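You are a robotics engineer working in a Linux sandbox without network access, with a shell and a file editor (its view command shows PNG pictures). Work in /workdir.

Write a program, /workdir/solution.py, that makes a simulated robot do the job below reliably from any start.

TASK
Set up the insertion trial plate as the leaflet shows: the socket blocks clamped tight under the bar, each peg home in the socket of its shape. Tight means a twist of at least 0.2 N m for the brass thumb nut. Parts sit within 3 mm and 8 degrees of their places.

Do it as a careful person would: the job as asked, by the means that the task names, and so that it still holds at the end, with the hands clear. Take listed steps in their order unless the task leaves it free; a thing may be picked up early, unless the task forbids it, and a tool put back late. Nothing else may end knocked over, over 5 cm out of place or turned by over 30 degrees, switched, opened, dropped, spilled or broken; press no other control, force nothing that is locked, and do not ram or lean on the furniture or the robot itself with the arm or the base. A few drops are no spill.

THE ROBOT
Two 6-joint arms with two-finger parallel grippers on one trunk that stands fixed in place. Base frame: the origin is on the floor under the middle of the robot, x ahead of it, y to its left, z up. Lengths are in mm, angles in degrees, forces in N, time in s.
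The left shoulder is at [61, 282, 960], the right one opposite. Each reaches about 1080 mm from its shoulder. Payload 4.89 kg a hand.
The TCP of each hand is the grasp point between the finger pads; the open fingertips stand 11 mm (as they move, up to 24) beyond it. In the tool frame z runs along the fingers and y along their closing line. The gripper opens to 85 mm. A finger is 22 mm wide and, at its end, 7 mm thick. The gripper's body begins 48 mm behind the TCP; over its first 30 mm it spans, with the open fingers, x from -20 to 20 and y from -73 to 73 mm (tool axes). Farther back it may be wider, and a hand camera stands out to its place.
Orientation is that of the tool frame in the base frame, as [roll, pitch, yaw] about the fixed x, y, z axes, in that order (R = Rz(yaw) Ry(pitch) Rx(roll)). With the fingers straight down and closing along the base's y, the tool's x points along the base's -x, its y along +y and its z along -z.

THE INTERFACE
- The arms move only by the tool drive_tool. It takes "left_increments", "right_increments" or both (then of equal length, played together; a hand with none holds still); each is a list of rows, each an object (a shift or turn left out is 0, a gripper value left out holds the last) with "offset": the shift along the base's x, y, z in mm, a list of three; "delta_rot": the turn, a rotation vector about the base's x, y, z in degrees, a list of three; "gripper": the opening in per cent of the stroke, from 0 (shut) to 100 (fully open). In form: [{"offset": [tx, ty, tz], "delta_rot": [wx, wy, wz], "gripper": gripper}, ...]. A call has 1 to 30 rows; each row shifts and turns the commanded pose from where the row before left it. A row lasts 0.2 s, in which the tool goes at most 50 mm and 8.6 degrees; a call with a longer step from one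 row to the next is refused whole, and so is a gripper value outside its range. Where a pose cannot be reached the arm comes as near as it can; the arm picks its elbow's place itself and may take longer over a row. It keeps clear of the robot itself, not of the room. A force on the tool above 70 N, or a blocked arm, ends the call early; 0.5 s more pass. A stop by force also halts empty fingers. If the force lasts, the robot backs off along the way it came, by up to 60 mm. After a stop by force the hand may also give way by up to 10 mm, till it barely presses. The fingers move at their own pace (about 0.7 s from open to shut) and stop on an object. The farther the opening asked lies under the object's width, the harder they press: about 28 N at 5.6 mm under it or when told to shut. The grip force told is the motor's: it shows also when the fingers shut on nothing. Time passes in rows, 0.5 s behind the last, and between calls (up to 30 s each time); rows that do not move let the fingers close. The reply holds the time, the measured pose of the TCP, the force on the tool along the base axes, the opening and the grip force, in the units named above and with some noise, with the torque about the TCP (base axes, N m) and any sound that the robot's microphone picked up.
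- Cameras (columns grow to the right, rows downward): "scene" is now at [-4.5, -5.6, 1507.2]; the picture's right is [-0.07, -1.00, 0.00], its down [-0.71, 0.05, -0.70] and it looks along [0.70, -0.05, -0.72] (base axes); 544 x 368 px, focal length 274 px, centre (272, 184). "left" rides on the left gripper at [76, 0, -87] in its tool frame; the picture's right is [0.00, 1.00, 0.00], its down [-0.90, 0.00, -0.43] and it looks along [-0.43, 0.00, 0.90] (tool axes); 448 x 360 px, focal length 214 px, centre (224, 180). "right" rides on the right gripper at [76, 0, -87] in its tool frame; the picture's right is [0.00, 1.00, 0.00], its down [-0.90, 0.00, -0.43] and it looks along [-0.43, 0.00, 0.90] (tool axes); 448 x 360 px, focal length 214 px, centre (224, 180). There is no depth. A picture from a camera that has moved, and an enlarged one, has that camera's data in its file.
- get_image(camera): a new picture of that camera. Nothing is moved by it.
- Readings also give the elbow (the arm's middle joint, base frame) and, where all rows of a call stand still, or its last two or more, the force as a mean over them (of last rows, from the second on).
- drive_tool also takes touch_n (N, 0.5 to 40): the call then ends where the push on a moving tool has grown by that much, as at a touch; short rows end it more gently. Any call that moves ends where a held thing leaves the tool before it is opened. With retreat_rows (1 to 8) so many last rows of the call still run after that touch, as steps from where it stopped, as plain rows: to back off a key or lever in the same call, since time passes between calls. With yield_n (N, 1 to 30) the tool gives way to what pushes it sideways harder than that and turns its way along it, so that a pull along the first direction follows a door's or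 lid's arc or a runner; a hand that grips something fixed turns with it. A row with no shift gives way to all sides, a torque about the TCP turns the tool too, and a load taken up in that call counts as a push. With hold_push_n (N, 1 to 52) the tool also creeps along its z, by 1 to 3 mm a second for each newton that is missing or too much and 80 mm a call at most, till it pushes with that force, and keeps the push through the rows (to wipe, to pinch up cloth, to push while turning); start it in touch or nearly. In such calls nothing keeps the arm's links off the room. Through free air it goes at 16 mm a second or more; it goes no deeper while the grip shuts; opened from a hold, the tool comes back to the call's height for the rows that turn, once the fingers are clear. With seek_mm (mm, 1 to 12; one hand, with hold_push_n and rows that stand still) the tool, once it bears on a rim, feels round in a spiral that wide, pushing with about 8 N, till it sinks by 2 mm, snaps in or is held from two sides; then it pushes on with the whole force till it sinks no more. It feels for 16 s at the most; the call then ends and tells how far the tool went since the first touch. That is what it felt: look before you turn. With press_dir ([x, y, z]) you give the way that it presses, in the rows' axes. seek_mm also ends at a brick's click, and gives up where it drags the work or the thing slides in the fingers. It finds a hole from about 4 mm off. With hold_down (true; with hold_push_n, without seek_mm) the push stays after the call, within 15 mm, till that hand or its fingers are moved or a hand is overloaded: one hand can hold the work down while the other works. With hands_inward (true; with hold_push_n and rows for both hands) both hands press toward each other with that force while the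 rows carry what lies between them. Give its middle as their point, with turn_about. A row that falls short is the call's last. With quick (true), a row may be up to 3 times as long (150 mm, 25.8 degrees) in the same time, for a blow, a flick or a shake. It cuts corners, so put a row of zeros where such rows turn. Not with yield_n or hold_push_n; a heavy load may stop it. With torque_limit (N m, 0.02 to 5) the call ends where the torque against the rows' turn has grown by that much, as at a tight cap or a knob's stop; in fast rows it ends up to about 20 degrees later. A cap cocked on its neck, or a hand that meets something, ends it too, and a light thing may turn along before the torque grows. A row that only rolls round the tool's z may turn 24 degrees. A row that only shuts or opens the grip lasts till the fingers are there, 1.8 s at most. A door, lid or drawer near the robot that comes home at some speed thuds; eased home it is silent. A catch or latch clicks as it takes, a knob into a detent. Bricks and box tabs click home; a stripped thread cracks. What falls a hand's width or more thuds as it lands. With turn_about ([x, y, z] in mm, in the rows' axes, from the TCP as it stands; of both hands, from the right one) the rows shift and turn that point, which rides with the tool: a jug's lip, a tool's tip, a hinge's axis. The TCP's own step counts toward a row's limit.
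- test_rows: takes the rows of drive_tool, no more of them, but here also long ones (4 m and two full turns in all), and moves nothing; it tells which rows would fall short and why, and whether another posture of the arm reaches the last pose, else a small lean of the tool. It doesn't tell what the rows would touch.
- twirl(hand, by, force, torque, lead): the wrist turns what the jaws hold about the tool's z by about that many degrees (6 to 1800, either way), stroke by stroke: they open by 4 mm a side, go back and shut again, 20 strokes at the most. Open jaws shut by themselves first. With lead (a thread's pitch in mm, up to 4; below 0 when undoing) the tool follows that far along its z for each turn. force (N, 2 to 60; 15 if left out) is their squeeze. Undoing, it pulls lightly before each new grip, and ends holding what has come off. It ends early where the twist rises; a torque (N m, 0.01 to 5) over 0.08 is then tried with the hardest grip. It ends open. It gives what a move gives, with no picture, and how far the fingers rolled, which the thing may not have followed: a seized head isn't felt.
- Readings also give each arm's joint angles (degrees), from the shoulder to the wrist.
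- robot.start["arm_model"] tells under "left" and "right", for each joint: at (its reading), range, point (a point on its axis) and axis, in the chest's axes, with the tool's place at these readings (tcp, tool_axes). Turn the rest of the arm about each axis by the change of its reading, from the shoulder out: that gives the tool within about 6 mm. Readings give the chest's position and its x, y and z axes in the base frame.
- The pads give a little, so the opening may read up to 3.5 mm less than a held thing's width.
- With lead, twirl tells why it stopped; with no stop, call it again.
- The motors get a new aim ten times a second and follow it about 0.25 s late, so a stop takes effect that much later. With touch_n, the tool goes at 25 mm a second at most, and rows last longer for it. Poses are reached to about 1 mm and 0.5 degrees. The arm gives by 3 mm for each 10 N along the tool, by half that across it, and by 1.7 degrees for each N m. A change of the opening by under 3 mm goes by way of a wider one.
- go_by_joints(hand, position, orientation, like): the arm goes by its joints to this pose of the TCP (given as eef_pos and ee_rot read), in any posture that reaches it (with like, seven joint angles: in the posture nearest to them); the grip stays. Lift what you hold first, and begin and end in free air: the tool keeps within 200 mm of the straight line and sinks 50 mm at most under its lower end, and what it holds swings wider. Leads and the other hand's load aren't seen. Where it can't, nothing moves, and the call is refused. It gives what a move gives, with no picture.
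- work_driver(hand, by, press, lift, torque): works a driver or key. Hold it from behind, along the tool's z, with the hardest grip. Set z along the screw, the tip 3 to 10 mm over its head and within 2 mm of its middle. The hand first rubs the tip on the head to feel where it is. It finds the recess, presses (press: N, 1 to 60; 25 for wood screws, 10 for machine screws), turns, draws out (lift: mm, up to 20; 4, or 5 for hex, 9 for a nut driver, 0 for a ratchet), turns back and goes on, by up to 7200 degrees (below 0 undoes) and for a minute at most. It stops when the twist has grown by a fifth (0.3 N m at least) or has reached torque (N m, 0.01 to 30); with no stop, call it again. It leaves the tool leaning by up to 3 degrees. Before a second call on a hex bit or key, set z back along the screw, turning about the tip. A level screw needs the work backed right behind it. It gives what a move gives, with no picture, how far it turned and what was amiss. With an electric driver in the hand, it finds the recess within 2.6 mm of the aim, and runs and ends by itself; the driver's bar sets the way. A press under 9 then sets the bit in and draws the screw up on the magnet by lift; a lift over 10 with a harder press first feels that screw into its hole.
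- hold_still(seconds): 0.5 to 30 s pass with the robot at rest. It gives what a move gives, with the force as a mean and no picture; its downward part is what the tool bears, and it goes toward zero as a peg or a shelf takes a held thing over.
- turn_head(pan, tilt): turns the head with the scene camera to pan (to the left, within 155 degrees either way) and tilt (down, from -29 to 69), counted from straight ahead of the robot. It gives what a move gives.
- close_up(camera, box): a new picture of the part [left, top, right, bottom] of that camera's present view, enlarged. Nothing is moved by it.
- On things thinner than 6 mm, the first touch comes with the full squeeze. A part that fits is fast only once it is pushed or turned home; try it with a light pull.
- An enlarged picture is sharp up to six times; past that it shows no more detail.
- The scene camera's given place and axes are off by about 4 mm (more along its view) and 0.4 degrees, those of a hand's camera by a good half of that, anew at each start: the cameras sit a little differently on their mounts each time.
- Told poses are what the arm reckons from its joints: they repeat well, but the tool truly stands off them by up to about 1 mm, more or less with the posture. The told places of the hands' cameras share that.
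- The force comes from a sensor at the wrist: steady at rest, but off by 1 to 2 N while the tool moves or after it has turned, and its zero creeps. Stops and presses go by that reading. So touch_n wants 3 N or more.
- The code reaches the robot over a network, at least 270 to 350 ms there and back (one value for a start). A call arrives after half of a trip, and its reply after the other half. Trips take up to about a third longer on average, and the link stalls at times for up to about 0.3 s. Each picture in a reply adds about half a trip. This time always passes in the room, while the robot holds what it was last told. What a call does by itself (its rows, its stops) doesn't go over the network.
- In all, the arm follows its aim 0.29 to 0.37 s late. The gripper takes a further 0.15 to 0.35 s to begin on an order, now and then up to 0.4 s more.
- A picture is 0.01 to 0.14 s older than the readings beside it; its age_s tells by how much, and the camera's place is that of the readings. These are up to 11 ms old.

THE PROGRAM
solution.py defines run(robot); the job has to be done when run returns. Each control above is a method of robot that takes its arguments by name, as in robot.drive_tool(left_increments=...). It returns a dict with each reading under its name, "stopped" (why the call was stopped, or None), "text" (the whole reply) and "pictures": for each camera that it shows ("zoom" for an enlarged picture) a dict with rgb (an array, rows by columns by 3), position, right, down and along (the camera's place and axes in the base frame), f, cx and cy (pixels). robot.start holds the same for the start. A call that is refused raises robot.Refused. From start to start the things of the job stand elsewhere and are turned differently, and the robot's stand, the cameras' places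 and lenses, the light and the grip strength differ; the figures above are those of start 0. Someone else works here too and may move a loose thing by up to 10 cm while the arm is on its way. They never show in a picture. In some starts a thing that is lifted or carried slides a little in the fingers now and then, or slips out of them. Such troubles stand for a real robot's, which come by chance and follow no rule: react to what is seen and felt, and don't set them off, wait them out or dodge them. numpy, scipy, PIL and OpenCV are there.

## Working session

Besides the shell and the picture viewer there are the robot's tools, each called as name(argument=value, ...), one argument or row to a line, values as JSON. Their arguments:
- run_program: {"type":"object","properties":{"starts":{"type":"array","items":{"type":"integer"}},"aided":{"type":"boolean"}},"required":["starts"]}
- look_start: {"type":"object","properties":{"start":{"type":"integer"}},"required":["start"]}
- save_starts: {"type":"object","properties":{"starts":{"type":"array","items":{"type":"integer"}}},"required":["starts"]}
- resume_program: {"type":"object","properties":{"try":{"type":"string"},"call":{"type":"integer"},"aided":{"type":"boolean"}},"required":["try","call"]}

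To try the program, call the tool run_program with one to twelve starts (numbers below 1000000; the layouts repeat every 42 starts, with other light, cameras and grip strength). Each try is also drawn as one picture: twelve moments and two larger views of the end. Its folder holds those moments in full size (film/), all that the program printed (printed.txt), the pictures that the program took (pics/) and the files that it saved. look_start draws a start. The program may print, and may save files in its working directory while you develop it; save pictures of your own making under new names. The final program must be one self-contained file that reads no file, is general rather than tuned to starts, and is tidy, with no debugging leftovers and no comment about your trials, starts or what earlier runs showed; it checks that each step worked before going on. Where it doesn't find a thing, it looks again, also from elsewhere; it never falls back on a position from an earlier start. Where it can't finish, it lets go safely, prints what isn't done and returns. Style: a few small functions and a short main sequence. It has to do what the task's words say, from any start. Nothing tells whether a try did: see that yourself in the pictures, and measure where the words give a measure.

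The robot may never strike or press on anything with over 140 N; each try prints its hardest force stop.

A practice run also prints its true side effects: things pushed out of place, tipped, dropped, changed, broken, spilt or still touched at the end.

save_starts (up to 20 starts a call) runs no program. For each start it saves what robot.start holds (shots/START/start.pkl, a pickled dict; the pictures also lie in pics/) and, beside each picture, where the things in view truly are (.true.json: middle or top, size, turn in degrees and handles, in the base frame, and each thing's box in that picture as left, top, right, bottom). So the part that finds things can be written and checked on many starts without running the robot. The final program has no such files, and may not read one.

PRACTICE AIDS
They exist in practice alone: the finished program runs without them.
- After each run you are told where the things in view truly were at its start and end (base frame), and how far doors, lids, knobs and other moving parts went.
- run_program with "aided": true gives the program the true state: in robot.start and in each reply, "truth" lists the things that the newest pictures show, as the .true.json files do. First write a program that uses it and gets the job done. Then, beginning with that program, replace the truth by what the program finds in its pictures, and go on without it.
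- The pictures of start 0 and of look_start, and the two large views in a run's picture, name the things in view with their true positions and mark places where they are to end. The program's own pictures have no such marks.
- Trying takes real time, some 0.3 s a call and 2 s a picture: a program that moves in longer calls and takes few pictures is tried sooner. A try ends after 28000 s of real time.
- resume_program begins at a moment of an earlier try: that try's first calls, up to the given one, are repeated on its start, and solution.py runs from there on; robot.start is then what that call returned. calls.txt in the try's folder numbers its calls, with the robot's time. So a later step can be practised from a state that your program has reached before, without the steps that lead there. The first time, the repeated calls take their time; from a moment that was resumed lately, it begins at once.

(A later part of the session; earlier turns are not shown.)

```bash
cd /workdir; mkdir -p tools; cat > tools/sheet.py <<'EOF'
import sys
from PIL import Image, ImageDraw
out, cols, scale = sys.argv[1], int(sys.argv[2]), float(sys.argv[3])
fs = sys.argv[4:]
ims=[Image.open(f).convert('RGB') for f in fs]
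ims=[i.resize((int(i.width*scale),int(i.height*scale)),Image.LANCZOS) for i in ims]
w=max(i.width for i in ims);h=max(i.height for i in ims)
W=Image.new('RGB',(w*cols,h*((len(ims)+cols-1)//cols)))
for k,i in enumerate(ims):
    ImageDraw.Draw(i).text((2,2),fs[k].split('/')[-1],fill=(255,255,0))
    W.paste(i,((k%cols)*w,(k//cols)*h))
W.save(out)
EOF
python3 tools/sheet.py pics/a.png 2 1.5 runs/003_start0/pics/00[2-5]_zoom.png;python3 tools/sheet.py pics/b.png 2 1.5 runs/003_start0/pics/00[6-9]_zoom.png
```

```text
(no output)
```

View /workdir/pics/a.png

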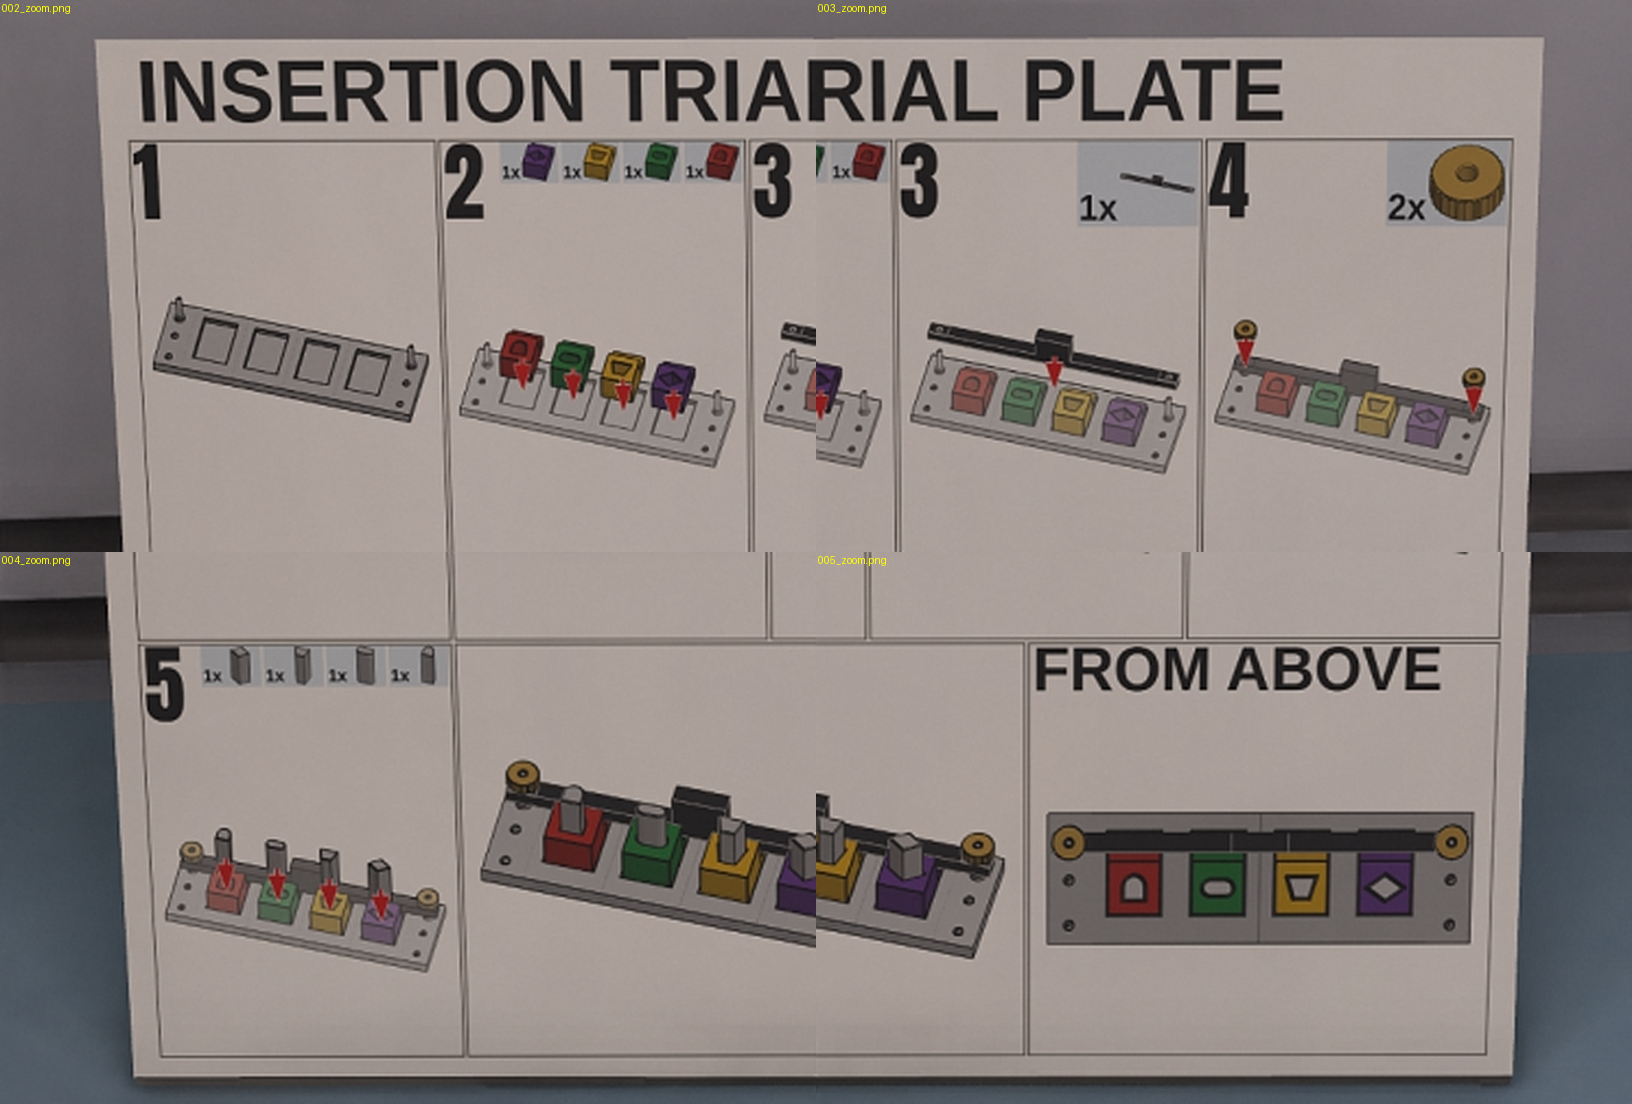

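View /workdir/pics/b.png

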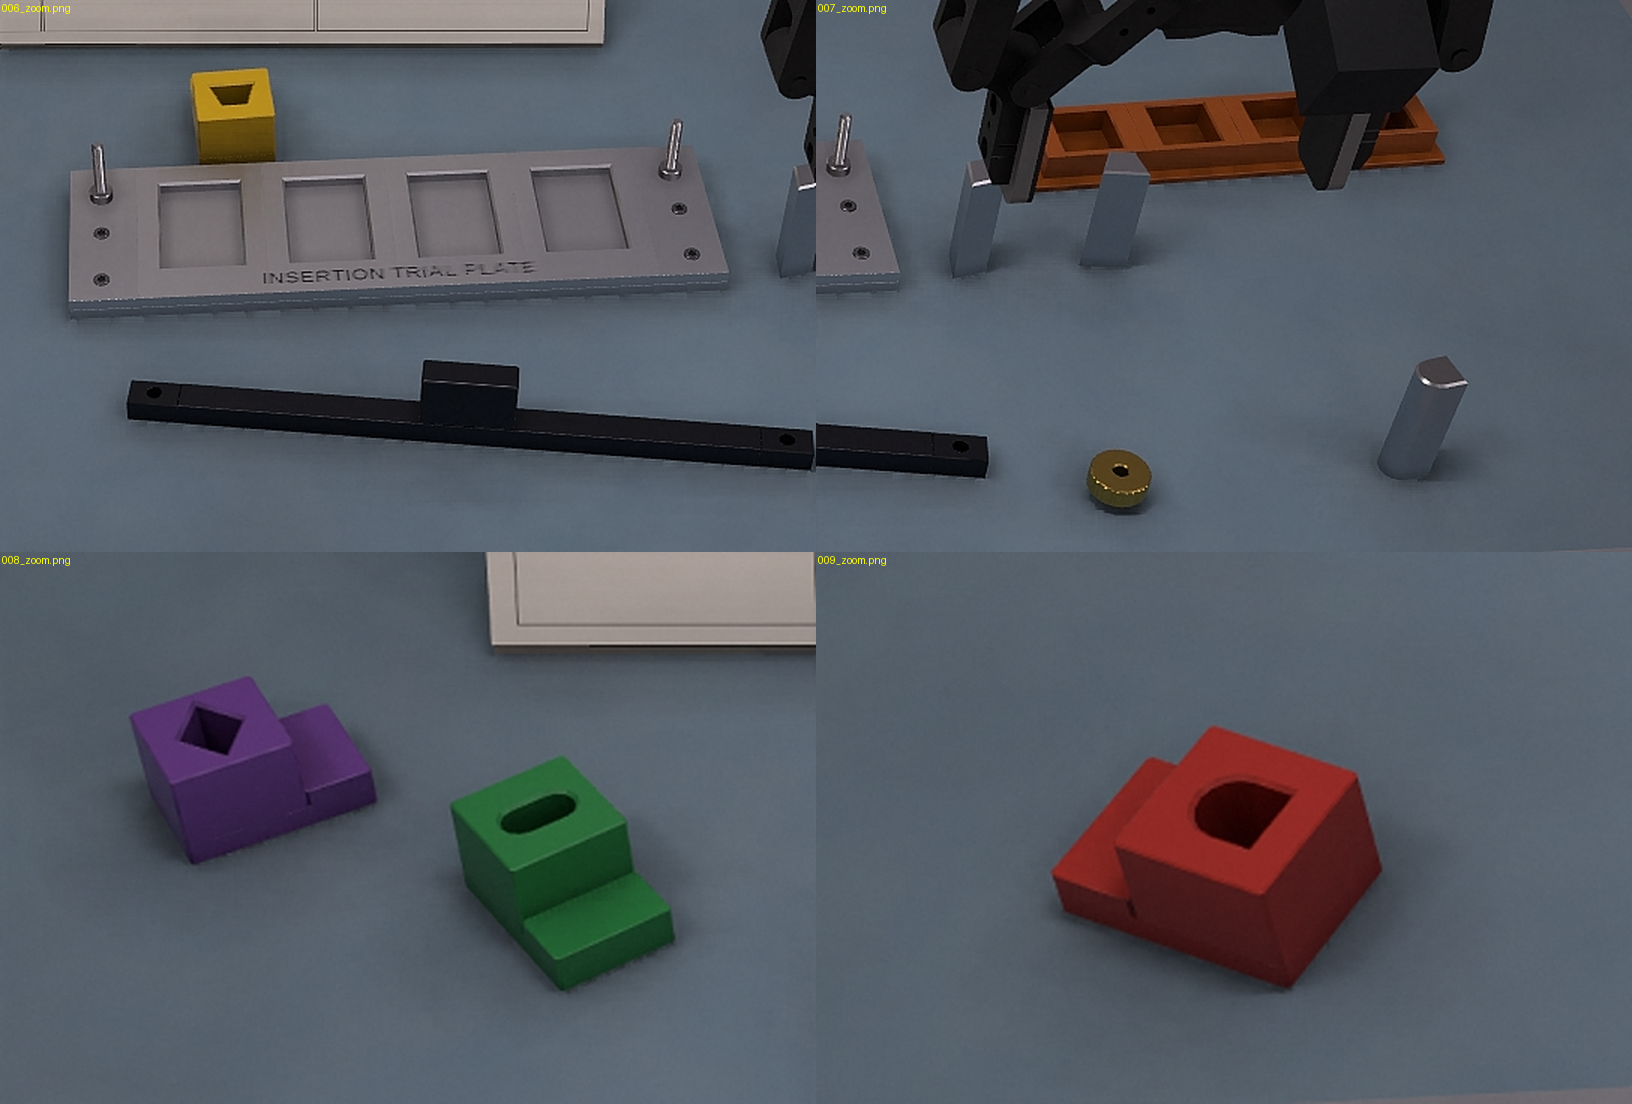

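```bash
cd /workdir; python3 -c "
import json,glob,collections,numpy as np
P=collections.defaultdict(list)
for s in range(20):
    th={}
    for c in ['scene','left','right']:
        for t in json.load(open(f'shots/{s}/pics/000_{c}.true.json'))['things']:
            th[(t['name'],tuple(t['centre']))]=t
    for k in sorted(th): 
        t=th[k]; P[t['name']].append(t['centre'])
        if t['tilt']!=0 or t['foot_top_z'][0]!=740 : print(s,t['name'],t['centre'],t['size'],t['yaw'],t['tilt'],t['foot_top_z'])
for k,v in P.items(): print(k,len(v),np.min(v,0),np.max(v,0))
"
cat > solution.py <<'EOF'
import numpy as np
def run(robot):
    r = robot.drive_tool(right_increments=[{"offset":[-10,-45,0]}]*7, left_increments=[{"offset":[-10,45,0]}]*7)
    r = robot.turn_head(pan=0, tilt=38)
    print(r["pictures"].keys())
    r = robot.get_image(camera="scene")
    r = robot.close_up(camera="scene", box=[182,110,362,232])
EOF
python3 -c "
from PIL import Image
W=Image.new('RGB',(544*3,368*3))
for s in range(12,20):
    W.paste(Image.open(f'/workdir/shots/{s}/pics/000_scene.png'),(((s-12)%3)*544,((s-12)//3)*368))
W.save('/workdir/pics/sheet0.png')
"
```

```text
1 oval peg [798.0, -416.0, 774.0] [24.0, 12.0, 60.0] -22.0 0 [744.0, 804.0]
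2 oval peg [905.0, -292.0, 774.0] [24.0, 12.0, 60.0] -25.0 0 [744.0, 804.0]
3 oval peg [780.0, -385.0, 774.0] [24.0, 12.0, 60.0] -40.0 0 [744.0, 804.0]
5 oval peg [763.0, -514.0, 774.0] [24.0, 12.0, 60.0] -50.0 0 [744.0, 804.0]
6 oval peg [780.0, -335.0, 774.0] [24.0, 12.0, 60.0] -40.0 0 [744.0, 804.0]
7 oval peg [780.0, -435.0, 774.0] [24.0, 12.0, 60.0] -40.0 0 [744.0, 804.0]
8 oval peg [780.0, -385.0, 774.0] [24.0, 12.0, 60.0] -40.0 0 [744.0, 804.0]
9 diamond peg [881.0, 40.0, 776.0] [28.0, 20.0, 60.0] -48.0 0 [746.0, 806.0]
9 oval peg [793.0, -385.0, 774.0] [24.0, 12.0, 60.0] -36.0 0 [744.0, 804.0]
10 oval peg [756.0, -258.0, 774.0] [24.0, 12.0, 60.0] -53.0 0 [744.0, 804.0]
11 oval peg [818.0, -362.0, 774.0] [24.0, 12.0, 60.0] -34.0 0 [744.0, 804.0]
12 oval peg [792.0, -529.0, 774.0] [24.0, 12.0, 60.0] -33.0 0 [744.0, 804.0]
13 oval peg [816.0, -443.0, 774.0] [24.0, 12.0, 60.0] -69.0 0 [744.0, 804.0]
14 oval peg [796.0, -250.0, 774.0] [24.0, 12.0, 60.0] -74.0 0 [744.0, 804.0]
15 oval peg [780.0, -335.0, 774.0] [24.0, 12.0, 60.0] -40.0 0 [744.0, 804.0]
16 oval peg [830.0, -335.0, 774.0] [24.0, 12.0, 60.0] -40.0 0 [744.0, 804.0]
17 oval peg [772.0, -433.0, 774.0] [24.0, 12.0, 60.0] -43.0 0 [744.0, 804.0]
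18 oval peg [785.0, -389.0, 774.0] [24.0, 12.0, 60.0] -33.0 0 [744.0, 804.0]
19 oval peg [866.0, -290.0, 774.0] [24.0, 12.0, 60.0] -62.0 0 [744.0, 804.0]
arch peg 19 [ 615. -631.  770.] [982.  50. 770.]
brass thumb nut 40 [ 593. -444.  747.] [981. 212. 747.]
clamp bar 20 [ 615. -141.  760.] [945. 215. 760.]
diamond peg 20 [ 638. -428.  770.] [942. 134. 776.]
green socket block 20 [670.  83. 757.] [1006.  503.  757.]
keystone peg 20 [ 672. -443.  770.] [944.  42. 770.]
purple socket block 20 [622. -62. 757.] [940. 447. 757.]
red socket block 20 [622. -70. 757.] [937. 462. 757.]
yellow socket block 20 [ 654. -114.  757.] [1013.  459.  757.]
oval peg 18 [ 756. -529.  774.] [ 905. -250.  774.]
peg holder 12 [ 773. -440.  749.] [ 839. -185.  749.]
```

run_program(
  starts=[1,2,4,5,9,12,13,14,15,16,17,18],
)

```text
start 1: the program ran to its end; ended at 5 s after 4 calls; force stops 0; side effects: none; picture: runs/004_start1/film.png
truly, at the start (base frame, mm): red socket block middle [647.0, 205.0, 757.0], turned 136.0 degrees; green socket block middle [931.0, 127.0, 757.0], turned -111.0 degrees; oval peg middle [798.0, -416.0, 774.0], turned -22.0 degrees; yellow socket block middle [888.0, 216.0, 757.0], turned -20.0 degrees; keystone peg middle [934.0, -161.0, 770.0], turned 54.0 degrees; purple socket block middle [754.0, -62.0, 757.0], turned -33.0 degrees; diamond peg middle [746.0, -184.0, 770.0], turned -81.0 degrees; clamp bar middle [686.0, -124.0, 760.0], turned -87.0 degrees; brass thumb nut middle [633.0, -222.0, 747.0], turned -128.0 degrees; brass thumb nut middle [629.0, -166.0, 747.0], turned -170.0 degrees; peg holder middle [775.0, -345.0, 749.0], turned -72.0 degrees
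truly, at the end (base frame, mm): red socket block middle [647.0, 205.0, 757.0], turned 136.0 degrees; arch peg middle [895.0, -433.0, 770.0], turned -76.0 degrees; green socket block middle [931.0, 127.0, 757.0], turned -111.0 degrees; oval peg middle [798.0, -416.0, 774.0], turned -22.0 degrees; yellow socket block middle [888.0, 216.0, 757.0], turned -20.0 degrees; keystone peg middle [934.0, -161.0, 770.0], turned 54.0 degrees; purple socket block middle [754.0, -62.0, 757.0], turned -33.0 degrees; diamond peg middle [746.0, -184.0, 770.0], turned -81.0 degrees; clamp bar middle [686.0, -124.0, 760.0], turned -87.0 degrees; brass thumb nut middle [633.0, -222.0, 747.0], turned -128.0 degrees; brass thumb nut middle [629.0, -166.0, 747.0], turned -170.0 degrees
dict_keys([])

start 2: the program ran to its end; ended at 5 s after 4 calls; force stops 0; side effects: none; picture: runs/004_start2/film.png
truly, at the start (base frame, mm): red socket block middle [667.0, 434.0, 757.0], turned -39.0 degrees; arch peg middle [649.0, -20.0, 770.0], turned -141.0 degrees; green socket block middle [803.0, 503.0, 757.0], turned 71.0 degrees; oval peg middle [905.0, -292.0, 774.0], turned -25.0 degrees; yellow socket block middle [936.0, 295.0, 757.0], turned -47.0 degrees; keystone peg middle [735.0, -143.0, 770.0], turned 92.0 degrees; purple socket block middle [903.0, 447.0, 757.0], turned 102.0 degrees; diamond peg middle [691.0, -274.0, 770.0], turned 61.0 degrees; clamp bar middle [680.0, 172.0, 760.0], turned -116.0 degrees; brass thumb nut middle [713.0, -12.0, 747.0], turned -24.0 degrees; brass thumb nut middle [648.0, -131.0, 747.0], turned -36.0 degrees
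truly, at the end (base frame, mm): red socket block middle [667.0, 434.0, 757.0], turned -39.0 degrees; arch peg middle [649.0, -20.0, 770.0], turned -141.0 degrees; green socket block middle [803.0, 503.0, 757.0], turned 71.0 degrees; oval peg middle [905.0, -292.0, 774.0], turned -25.0 degrees; yellow socket block middle [936.0, 295.0, 757.0], turned -47.0 degrees; keystone peg middle [735.0, -143.0, 770.0], turned 92.0 degrees; purple socket block middle [903.0, 447.0, 757.0], turned 102.0 degrees; diamond peg middle [691.0, -274.0, 770.0], turned 61.0 degrees; clamp bar middle [680.0, 172.0, 760.0], turned -116.0 degrees; brass thumb nut middle [713.0, -12.0, 747.0], turned -24.0 degrees; brass thumb nut middle [648.0, -131.0, 747.0], turned -36.0 degrees
dict_keys([])

start 4: the program ran to its end; ended at 5 s after 4 calls; force stops 0; side effects: none; picture: runs/004_start4/film.png
truly, at the start (base frame, mm): red socket block middle [757.0, 149.0, 757.0], turned -99.0 degrees; arch peg middle [892.0, -631.0, 770.0], turned 51.0 degrees; green socket block middle [869.0, 83.0, 757.0], turned -135.0 degrees; yellow socket block middle [800.0, 277.0, 757.0], turned -97.0 degrees; keystone peg middle [803.0, -322.0, 770.0], turned -88.0 degrees; purple socket block middle [738.0, 64.0, 757.0], turned -65.0 degrees; diamond peg middle [669.0, -428.0, 770.0], turned -91.0 degrees; clamp bar middle [759.0, -141.0, 760.0], turned -86.0 degrees; brass thumb nut middle [688.0, -195.0, 747.0], turned 3.0 degrees; brass thumb nut middle [823.0, -246.0, 747.0], turned 40.0 degrees
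truly, at the end (base frame, mm): red socket block middle [757.0, 149.0, 757.0], turned -99.0 degrees; arch peg middle [892.0, -631.0, 770.0], turned 51.0 degrees; green socket block middle [869.0, 83.0, 757.0], turned -135.0 degrees; oval peg middle [958.0, -510.0, 774.0], turned -40.0 degrees; yellow socket block middle [800.0, 277.0, 757.0], turned -97.0 degrees; keystone peg middle [803.0, -322.0, 770.0], turned -88.0 degrees; purple socket block middle [738.0, 64.0, 757.0], turned -65.0 degrees; diamond peg middle [669.0, -428.0, 770.0], turned -91.0 degrees; clamp bar middle [759.0, -141.0, 760.0], turned -86.0 degrees; brass thumb nut middle [688.0, -195.0, 747.0], turned 3.0 degrees; brass thumb nut middle [823.0, -246.0, 747.0], turned 40.0 degrees
dict_keys([])

start 5: the program ran to its end; ended at 5 s after 4 calls; force stops 0; side effects: none; picture: runs/004_start5/film.png
truly, at the start (base frame, mm): red socket block middle [724.0, 158.0, 757.0], turned -145.0 degrees; arch peg middle [852.0, -275.0, 770.0], turned 171.0 degrees; green socket block middle [895.0, 158.0, 757.0], turned 68.0 degrees; oval peg middle [763.0, -514.0, 774.0], turned -50.0 degrees; yellow socket block middle [740.0, -31.0, 757.0], turned -87.0 degrees; keystone peg middle [925.0, -284.0, 770.0], turned 143.0 degrees; purple socket block middle [670.0, 331.0, 757.0], turned -152.0 degrees; diamond peg middle [736.0, -138.0, 770.0], turned 11.0 degrees; clamp bar middle [945.0, -68.0, 760.0], turned 101.0 degrees; brass thumb nut middle [671.0, -228.0, 747.0], turned 38.0 degrees; brass thumb nut middle [693.0, -350.0, 747.0], turned 45.0 degrees; peg holder middle [776.0, -440.0, 749.0], turned -100.0 degrees
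truly, at the end (base frame, mm): red socket block middle [724.0, 158.0, 757.0], turned -145.0 degrees; arch peg middle [852.0, -275.0, 770.0], turned 171.0 degrees; green socket block middle [895.0, 158.0, 757.0], turned 68.0 degrees; oval peg middle [763.0, -514.0, 774.0], turned -50.0 degrees; yellow socket block middle [740.0, -31.0, 757.0], turned -87.0 degrees; keystone peg middle [925.0, -284.0, 770.0], turned 143.0 degrees; purple socket block middle [670.0, 331.0, 757.0], turned -152.0 degrees; diamond peg middle [736.0, -138.0, 770.0], turned 11.0 degrees; clamp bar middle [945.0, -68.0, 760.0], turned 101.0 degrees; brass thumb nut middle [671.0, -228.0, 747.0], turned 38.0 degrees; brass thumb nut middle [693.0, -350.0, 747.0], turned 45.0 degrees; peg holder middle [776.0, -440.0, 749.0], turned -100.0 degrees
dict_keys([])

start 9: the program ran to its end; ended at 5 s after 4 calls; force stops 0; side effects: none; picture: runs/004_start9/film.png
truly, at the start (base frame, mm): red socket block middle [924.0, 201.0, 757.0], turned -98.0 degrees; arch peg middle [778.0, -87.0, 770.0], turned -118.0 degrees; green socket block middle [715.0, 419.0, 757.0], turned 118.0 degrees; oval peg middle [793.0, -385.0, 774.0], turned -36.0 degrees; yellow socket block middle [1013.0, 377.0, 757.0], turned -176.0 degrees; keystone peg middle [791.0, 42.0, 770.0], turned -162.0 degrees; purple socket block middle [786.0, 212.0, 757.0], turned -166.0 degrees; diamond peg middle [881.0, 40.0, 776.0], turned -48.0 degrees; clamp bar middle [728.0, -1.0, 760.0], turned 90.0 degrees; brass thumb nut middle [775.0, -157.0, 747.0], turned 56.0 degrees; brass thumb nut middle [866.0, -175.0, 747.0], turned 158.0 degrees
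truly, at the end (base frame, mm): red socket block middle [924.0, 201.0, 757.0], turned -98.0 degrees; arch peg middle [778.0, -87.0, 770.0], turned -118.0 degrees; green socket block middle [715.0, 419.0, 757.0], turned 118.0 degrees; oval peg middle [793.0, -385.0, 774.0], turned -36.0 degrees; yellow socket block middle [1013.0, 377.0, 757.0], turned -176.0 degrees; keystone peg middle [791.0, 42.0, 770.0], turned -162.0 degrees; purple socket block middle [786.0, 212.0, 757.0], turned -166.0 degrees; diamond peg middle [881.0, 40.0, 776.0], turned -48.0 degrees; clamp bar middle [728.0, -1.0, 760.0], turned 90.0 degrees; brass thumb nut middle [775.0, -157.0, 747.0], turned 56.0 degrees; brass thumb nut middle [866.0, -175.0, 747.0], turned 158.0 degrees
dict_keys([])

start 12: the program ran to its end; ended at 5 s after 4 calls; force stops 0; side effects: none; picture: runs/004_start12/film.png
truly, at the start (base frame, mm): red socket block middle [622.0, -70.0, 757.0], turned -124.0 degrees; arch peg middle [698.0, -371.0, 770.0], turned 4.0 degrees; green socket block middle [931.0, 187.0, 757.0], turned 168.0 degrees; oval peg middle [792.0, -529.0, 774.0], turned -33.0 degrees; yellow socket block middle [942.0, -114.0, 757.0], turned 165.0 degrees; keystone peg middle [750.0, -9.0, 770.0], turned 169.0 degrees; purple socket block middle [756.0, 130.0, 757.0], turned 114.0 degrees; diamond peg middle [801.0, -309.0, 770.0], turned -150.0 degrees; clamp bar middle [701.0, -118.0, 760.0], turned -85.0 degrees; brass thumb nut middle [621.0, -253.0, 747.0], turned 34.0 degrees; brass thumb nut middle [969.0, -274.0, 747.0], turned 13.0 degrees
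truly, at the end (base frame, mm): red socket block middle [622.0, -70.0, 757.0], turned -124.0 degrees; arch peg middle [698.0, -371.0, 770.0], turned 4.0 degrees; green socket block middle [931.0, 187.0, 757.0], turned 168.0 degrees; oval peg middle [792.0, -529.0, 774.0], turned -33.0 degrees; yellow socket block middle [942.0, -114.0, 757.0], turned 165.0 degrees; keystone peg middle [750.0, -9.0, 770.0], turned 169.0 degrees; purple socket block middle [756.0, 130.0, 757.0], turned 114.0 degrees; diamond peg middle [801.0, -309.0, 770.0], turned -150.0 degrees; clamp bar middle [701.0, -118.0, 760.0], turned -85.0 degrees; brass thumb nut middle [621.0, -253.0, 747.0], turned 34.0 degrees; brass thumb nut middle [969.0, -274.0, 747.0], turned 13.0 degrees
dict_keys([])

start 13: the program ran to its end; ended at 5 s after 4 calls; force stops 0; side effects: none; picture: runs/004_start13/film.png
truly, at the start (base frame, mm): red socket block middle [720.0, 399.0, 757.0], turned 0.0 degrees; arch peg middle [632.0, -348.0, 770.0], turned -122.0 degrees; green socket block middle [837.0, 155.0, 757.0], turned 151.0 degrees; oval peg middle [816.0, -443.0, 774.0], turned -69.0 degrees; yellow socket block middle [733.0, 296.0, 757.0], turned -102.0 degrees; keystone peg middle [720.0, -332.0, 770.0], turned -31.0 degrees; purple socket block middle [649.0, 122.0, 757.0], turned 68.0 degrees; diamond peg middle [933.0, -98.0, 770.0], turned 111.0 degrees; clamp bar middle [755.0, -63.0, 760.0], turned 96.0 degrees; brass thumb nut middle [643.0, -150.0, 747.0], turned -69.0 degrees; brass thumb nut middle [697.0, -255.0, 747.0], turned -116.0 degrees
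truly, at the end (base frame, mm): red socket block middle [720.0, 399.0, 757.0], turned 0.0 degrees; arch peg middle [632.0, -348.0, 770.0], turned -122.0 degrees; green socket block middle [837.0, 155.0, 757.0], turned 151.0 degrees; oval peg middle [816.0, -443.0, 774.0], turned -69.0 degrees; yellow socket block middle [733.0, 296.0, 757.0], turned -102.0 degrees; keystone peg middle [720.0, -332.0, 770.0], turned -31.0 degrees; purple socket block middle [649.0, 122.0, 757.0], turned 68.0 degrees; diamond peg middle [933.0, -98.0, 770.0], turned 111.0 degrees; clamp bar middle [755.0, -63.0, 760.0], turned 96.0 degrees; brass thumb nut middle [643.0, -150.0, 747.0], turned -69.0 degrees; brass thumb nut middle [697.0, -255.0, 747.0], turned -116.0 degrees
dict_keys([])

start 14: the program ran to its end; ended at 5 s after 4 calls; force stops 0; side effects: none; picture: runs/004_start14/film.png
truly, at the start (base frame, mm): red socket block middle [736.0, 340.0, 757.0], turned -178.0 degrees; arch peg middle [627.0, 50.0, 770.0], turned 156.0 degrees; green socket block middle [882.0, 467.0, 757.0], turned -35.0 degrees; oval peg middle [796.0, -250.0, 774.0], turned -74.0 degrees; yellow socket block middle [654.0, 386.0, 757.0], turned 75.0 degrees; keystone peg middle [943.0, -1.0, 770.0], turned -87.0 degrees; purple socket block middle [622.0, 219.0, 757.0], turned 34.0 degrees; diamond peg middle [638.0, -97.0, 770.0], turned -101.0 degrees; clamp bar middle [709.0, 85.0, 760.0], turned -87.0 degrees; brass thumb nut middle [741.0, -341.0, 747.0], turned -10.0 degrees; brass thumb nut middle [683.0, -139.0, 747.0], turned 165.0 degrees; peg holder middle [839.0, -188.0, 749.0], turned -124.0 degrees
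truly, at the end (base frame, mm): red socket block middle [736.0, 340.0, 757.0], turned -178.0 degrees; arch peg middle [627.0, 50.0, 770.0], turned 156.0 degrees; green socket block middle [882.0, 467.0, 757.0], turned -35.0 degrees; oval peg middle [796.0, -250.0, 774.0], turned -74.0 degrees; yellow socket block middle [654.0, 386.0, 757.0], turned 75.0 degrees; keystone peg middle [943.0, -1.0, 770.0], turned -87.0 degrees; purple socket block middle [622.0, 219.0, 757.0], turned 34.0 degrees; diamond peg middle [638.0, -97.0, 770.0], turned -101.0 degrees; clamp bar middle [709.0, 85.0, 760.0], turned -87.0 degrees; brass thumb nut middle [741.0, -341.0, 747.0], turned -10.0 degrees; brass thumb nut middle [683.0, -139.0, 747.0], turned 165.0 degrees
dict_keys([])

start 15: the program ran to its end; ended at 5 s after 4 calls; force stops 0; side effects: none; picture: runs/004_start15/film.png
truly, at the start (base frame, mm): red socket block middle [757.0, 199.0, 757.0], turned -162.0 degrees; arch peg middle [773.0, -41.0, 770.0], turned 84.0 degrees; green socket block middle [890.0, 252.0, 757.0], turned 6.0 degrees; oval peg middle [780.0, -335.0, 774.0], turned -40.0 degrees; yellow socket block middle [774.0, 376.0, 757.0], turned -97.0 degrees; keystone peg middle [699.0, 35.0, 770.0], turned 18.0 degrees; purple socket block middle [918.0, 392.0, 757.0], turned 24.0 degrees; diamond peg middle [690.0, -86.0, 770.0], turned -91.0 degrees; clamp bar middle [639.0, 6.0, 760.0], turned 89.0 degrees; brass thumb nut middle [695.0, -252.0, 747.0], turned 32.0 degrees; brass thumb nut middle [940.0, -168.0, 747.0], turned 150.0 degrees; peg holder middle [780.0, -260.0, 749.0], turned -90.0 degrees
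truly, at the end (base frame, mm): red socket block middle [757.0, 199.0, 757.0], turned -162.0 degrees; arch peg middle [773.0, -41.0, 770.0], turned 84.0 degrees; green socket block middle [890.0, 252.0, 757.0], turned 6.0 degrees; oval peg middle [780.0, -335.0, 774.0], turned -40.0 degrees; yellow socket block middle [774.0, 376.0, 757.0], turned -97.0 degrees; keystone peg middle [699.0, 35.0, 770.0], turned 18.0 degrees; purple socket block middle [918.0, 392.0, 757.0], turned 24.0 degrees; diamond peg middle [690.0, -86.0, 770.0], turned -91.0 degrees; clamp bar middle [639.0, 6.0, 760.0], turned 89.0 degrees; brass thumb nut middle [695.0, -252.0, 747.0], turned 32.0 degrees; brass thumb nut middle [940.0, -168.0, 747.0], turned 150.0 degrees
dict_keys([])

start 16: the program ran to its end; ended at 5 s after 4 calls; force stops 0; side effects: none; picture: runs/004_start16/film.png
truly, at the start (base frame, mm): red socket block middle [754.0, 436.0, 757.0], turned -92.0 degrees; arch peg middle [738.0, -29.0, 770.0], turned -133.0 degrees; green socket block middle [872.0, 251.0, 757.0], turned -164.0 degrees; oval peg middle [830.0, -335.0, 774.0], turned -40.0 degrees; yellow socket block middle [875.0, 416.0, 757.0], turned -28.0 degrees; keystone peg middle [754.0, -94.0, 770.0], turned 19.0 degrees; purple socket block middle [752.0, 293.0, 757.0], turned 106.0 degrees; diamond peg middle [942.0, -288.0, 770.0], turned 34.0 degrees; clamp bar middle [808.0, 23.0, 760.0], turned -90.0 degrees; brass thumb nut middle [692.0, -7.0, 747.0], turned 19.0 degrees; brass thumb nut middle [755.0, -235.0, 747.0], turned -142.0 degrees
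truly, at the end (base frame, mm): red socket block middle [754.0, 436.0, 757.0], turned -92.0 degrees; arch peg middle [738.0, -29.0, 770.0], turned -133.0 degrees; green socket block middle [872.0, 251.0, 757.0], turned -164.0 degrees; oval peg middle [830.0, -335.0, 774.0], turned -40.0 degrees; yellow socket block middle [875.0, 416.0, 757.0], turned -28.0 degrees; keystone peg middle [754.0, -94.0, 770.0], turned 19.0 degrees; purple socket block middle [752.0, 293.0, 757.0], turned 106.0 degrees; diamond peg middle [942.0, -288.0, 770.0], turned 34.0 degrees; clamp bar middle [808.0, 23.0, 760.0], turned -90.0 degrees; brass thumb nut middle [692.0, -7.0, 747.0], turned 19.0 degrees; brass thumb nut middle [755.0, -235.0, 747.0], turned -142.0 degrees
dict_keys([])

start 17: the program ran to its end; ended at 6 s after 4 calls; force stops 0; side effects: none; picture: runs/004_start17/film.png
truly, at the start (base frame, mm): red socket block middle [937.0, 235.0, 757.0], turned 119.0 degrees; arch peg middle [792.0, -218.0, 770.0], turned -108.0 degrees; green socket block middle [812.0, 209.0, 757.0], turned -86.0 degrees; oval peg middle [772.0, -433.0, 774.0], turned -43.0 degrees; yellow socket block middle [735.0, -56.0, 757.0], turned 143.0 degrees; keystone peg middle [672.0, -376.0, 770.0], turned 68.0 degrees; purple socket block middle [815.0, 289.0, 757.0], turned 65.0 degrees; diamond peg middle [930.0, -333.0, 770.0], turned 33.0 degrees; clamp bar middle [661.0, -36.0, 760.0], turned -86.0 degrees; brass thumb nut middle [720.0, 212.0, 747.0], turned -97.0 degrees; brass thumb nut middle [647.0, -269.0, 747.0], turned 149.0 degrees; peg holder middle [776.0, -358.0, 749.0], turned -93.0 degrees
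truly, at the end (base frame, mm): red socket block middle [937.0, 235.0, 757.0], turned 119.0 degrees; arch peg middle [792.0, -218.0, 770.0], turned -108.0 degrees; green socket block middle [812.0, 209.0, 757.0], turned -86.0 degrees; oval peg middle [772.0, -433.0, 774.0], turned -43.0 degrees; yellow socket block middle [735.0, -56.0, 757.0], turned 143.0 degrees; keystone peg middle [672.0, -376.0, 770.0], turned 68.0 degrees; purple socket block middle [815.0, 289.0, 757.0], turned 65.0 degrees; diamond peg middle [930.0, -333.0, 770.0], turned 33.0 degrees; clamp bar middle [661.0, -36.0, 760.0], turned -86.0 degrees; brass thumb nut middle [720.0, 212.0, 747.0], turned -97.0 degrees; brass thumb nut middle [647.0, -269.0, 747.0], turned 149.0 degrees
dict_keys([])

start 18: the program ran to its end; ended at 5 s after 4 calls; force stops 0; side effects: none; picture: runs/004_start18/film.png
truly, at the start (base frame, mm): red socket block middle [695.0, 462.0, 757.0], turned 13.0 degrees; arch peg middle [876.0, -197.0, 770.0], turned 127.0 degrees; green socket block middle [805.0, 414.0, 757.0], turned 17.0 degrees; oval peg middle [785.0, -389.0, 774.0], turned -33.0 degrees; yellow socket block middle [905.0, 397.0, 757.0], turned 144.0 degrees; keystone peg middle [923.0, -205.0, 770.0], turned 114.0 degrees; purple socket block middle [709.0, 97.0, 757.0], turned 77.0 degrees; diamond peg middle [651.0, -265.0, 770.0], turned -112.0 degrees; clamp bar middle [767.0, 215.0, 760.0], turned -162.0 degrees; brass thumb nut middle [725.0, -87.0, 747.0], turned -154.0 degrees; brass thumb nut middle [648.0, -209.0, 747.0], turned -146.0 degrees; peg holder middle [776.0, -314.0, 749.0], turned -83.0 degrees
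truly, at the end (base frame, mm): red socket block middle [695.0, 462.0, 757.0], turned 13.0 degrees; arch peg middle [876.0, -197.0, 770.0], turned 127.0 degrees; green socket block middle [805.0, 414.0, 757.0], turned 17.0 degrees; oval peg middle [785.0, -389.0, 774.0], turned -33.0 degrees; yellow socket block middle [905.0, 397.0, 757.0], turned 144.0 degrees; keystone peg middle [923.0, -205.0, 770.0], turned 114.0 degrees; purple socket block middle [709.0, 97.0, 757.0], turned 77.0 degrees; diamond peg middle [651.0, -265.0, 770.0], turned -112.0 degrees; clamp bar middle [767.0, 215.0, 760.0], turned -162.0 degrees; brass thumb nut middle [725.0, -87.0, 747.0], turned -154.0 degrees; brass thumb nut middle [648.0, -209.0, 747.0], turned -146.0 degrees; peg holder middle [776.0, -314.0, 749.0], turned -83.0 degrees
dict_keys([])
```

```bash
cd /workdir; ls runs/004_start1/pics; python3 tools/sheet.py pics/a.png 3 1 $(for s in 1 2 4 5 9 12 13 14 15 16 17 18; do ls runs/004_start$s/pics/*_zoom.png; done)
```

```text
000_left.json
000_left.png
000_right.json
000_right.png
000_scene.json
000_scene.png
003_scene.json
003_scene.png
004_zoom.json
004_zoom.png
```

View /workdir/pics/a.png

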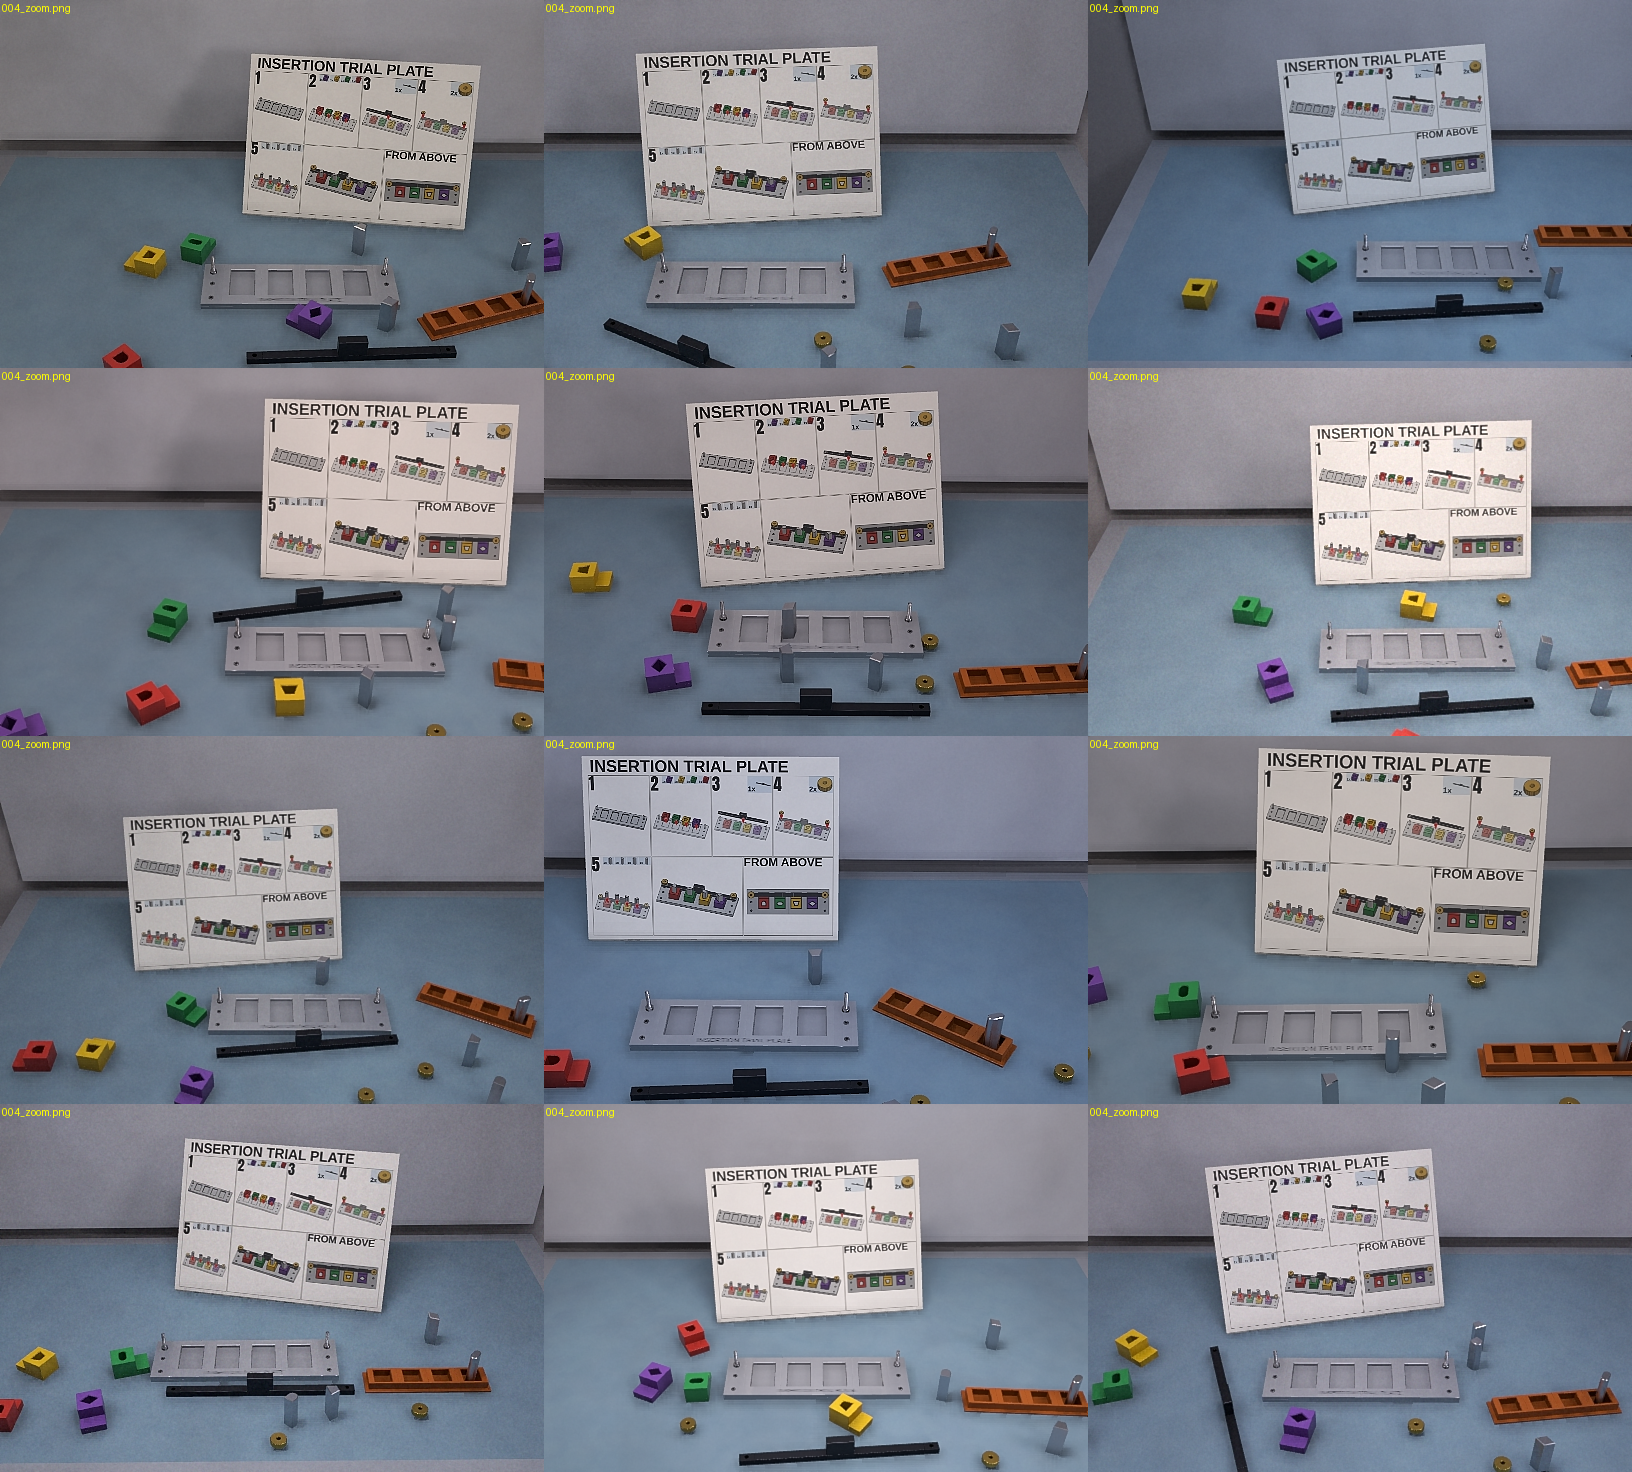

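```bash
cd /workdir; mkdir -p src
cat > src/x_core.py <<'EOF'
import pickle
import numpy as np
from scipy.spatial.transform import Rotation as Rot
DOWN = np.diag([-1.0, 1.0, -1.0])
def rz(a): return Rot.from_euler("z", a, degrees=True).as_matrix()
def ry(a): return Rot.from_euler("y", a, degrees=True).as_matrix()
def rx(a): return Rot.from_euler("x", a, degrees=True).as_matrix()
class X:
    def __init__(s, robot):
        s.r = robot; s.last = robot.start; s.log = []
    def pose(s, h):
        return np.array(s.last[h+"_eef_pos"], float), Rot.from_euler("xyz", s.last[h+"_ee_rot"], degrees=True).as_matrix()
    def go(s, h, p, R=None, grip=None, step=45, **kw):
        p0, R0 = s.pose(h)
        R = R0 if R is None else R
        d = np.array(p, float)-p0; w = Rot.from_matrix(R@R0.T).as_rotvec(degrees=True)
        n = int(max(np.ceil(np.linalg.norm(d)/step), np.ceil(np.linalg.norm(w)/8), 1))
        row = {"offset": list(d/n), "delta_rot": list(w/n)}
        if grip is not None: row["gripper"] = grip/0.85
        s.last = s.r.drive_tool(**{h+"_increments": [row]*n}, **kw)
        p1, R1 = s.pose(h)
        print("go", h, np.round(p,1), "err", np.round(p1-p,1), np.round(Rot.from_matrix(R1@R.T).as_rotvec(degrees=True),2), "F", s.last[h+"_force"], "T", s.last[h+"_torque"], "op", s.last[h+"_opening"], s.last[h+"_grip_force"], s.last["stopped"], "t", s.last["t"])
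        return s.last
    def shot(s, h, tag, P=None, half=None):
        if P is None:
            r = s.r.get_image(camera=h); pic = r["pictures"][h]
        else:
            p, R = s.pose(h)
            c = p+R@[76,0,-87]; A = R@np.array([[0,1,0],[-.9026,0,-.4305],[-.4305,0,.9026]]).T
            q = A.T@(np.array(P)-c); f = s.r.start["pictures"][h]["f"]
            u, v = 224+f*q[0]/q[2], 180+f*q[1]/q[2]; k = max(f*half/q[2], 30)
            box = [max(0,u-k*448/360), max(0,v-k), min(448,u+k*448/360), min(360,v+k)]
            pic = s.r.close_up(camera=h, box=[int(round(b)) for b in box])["pictures"]["zoom"]
        s.log.append(dict(tag=tag, hand=h, pic=pic, pose=s.pose(h), opening=s.last[h+"_opening"]))
        return pic
    def save(s):
        pickle.dump(s.log, open("log.pkl", "wb"))
EOF
cat > src/x1.py <<'EOF'
def run(robot):
    x = X(robot)
    T = {}
    for t in robot.start["truth"]: T[t["name"]] = t
    x.go("left", [450,500,1000])
    h = "right"
    for name, top, half in [("arch peg",800,22),("keystone peg",800,22),("diamond peg",800,22),("brass thumb nut",755,20)]:
        c = np.array(T[name]["centre"]); c[2] = top
        x.go(h, [c[0]+76, c[1], 850], DOWN)
        x.shot(h, name+" full"); x.shot(h, name+" top", c, half)
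        x.go(h, [c[0], c[1], 850], DOWN)
        x.shot(h, name+" obl", c-[0,0,(top-740)/2], half+15)
    c = np.array([885,-524,804.]);x.go(h, [c[0]+76, c[1], 850], DOWN)
    x.shot(h, "oval full"); x.shot(h, "oval top", c, 22)
    x.go(h, [c[0], c[1], 850], DOWN)
    x.shot(h, "oval obl", c-[0,0,30], 40)
    x.go(h, [850,-120,860], DOWN)
    x.shot(h, "plate full")
    x.go(h, [850,-120,950], DOWN)
    x.shot(h, "plate full2")
    x.go(h, [850,-120,950], DOWN, grip=0)
    x.shot(h, "plate full3")
    x.save()
EOF
cat src/x_core.py src/x1.py > solution.py
```

```text
(no output)
```

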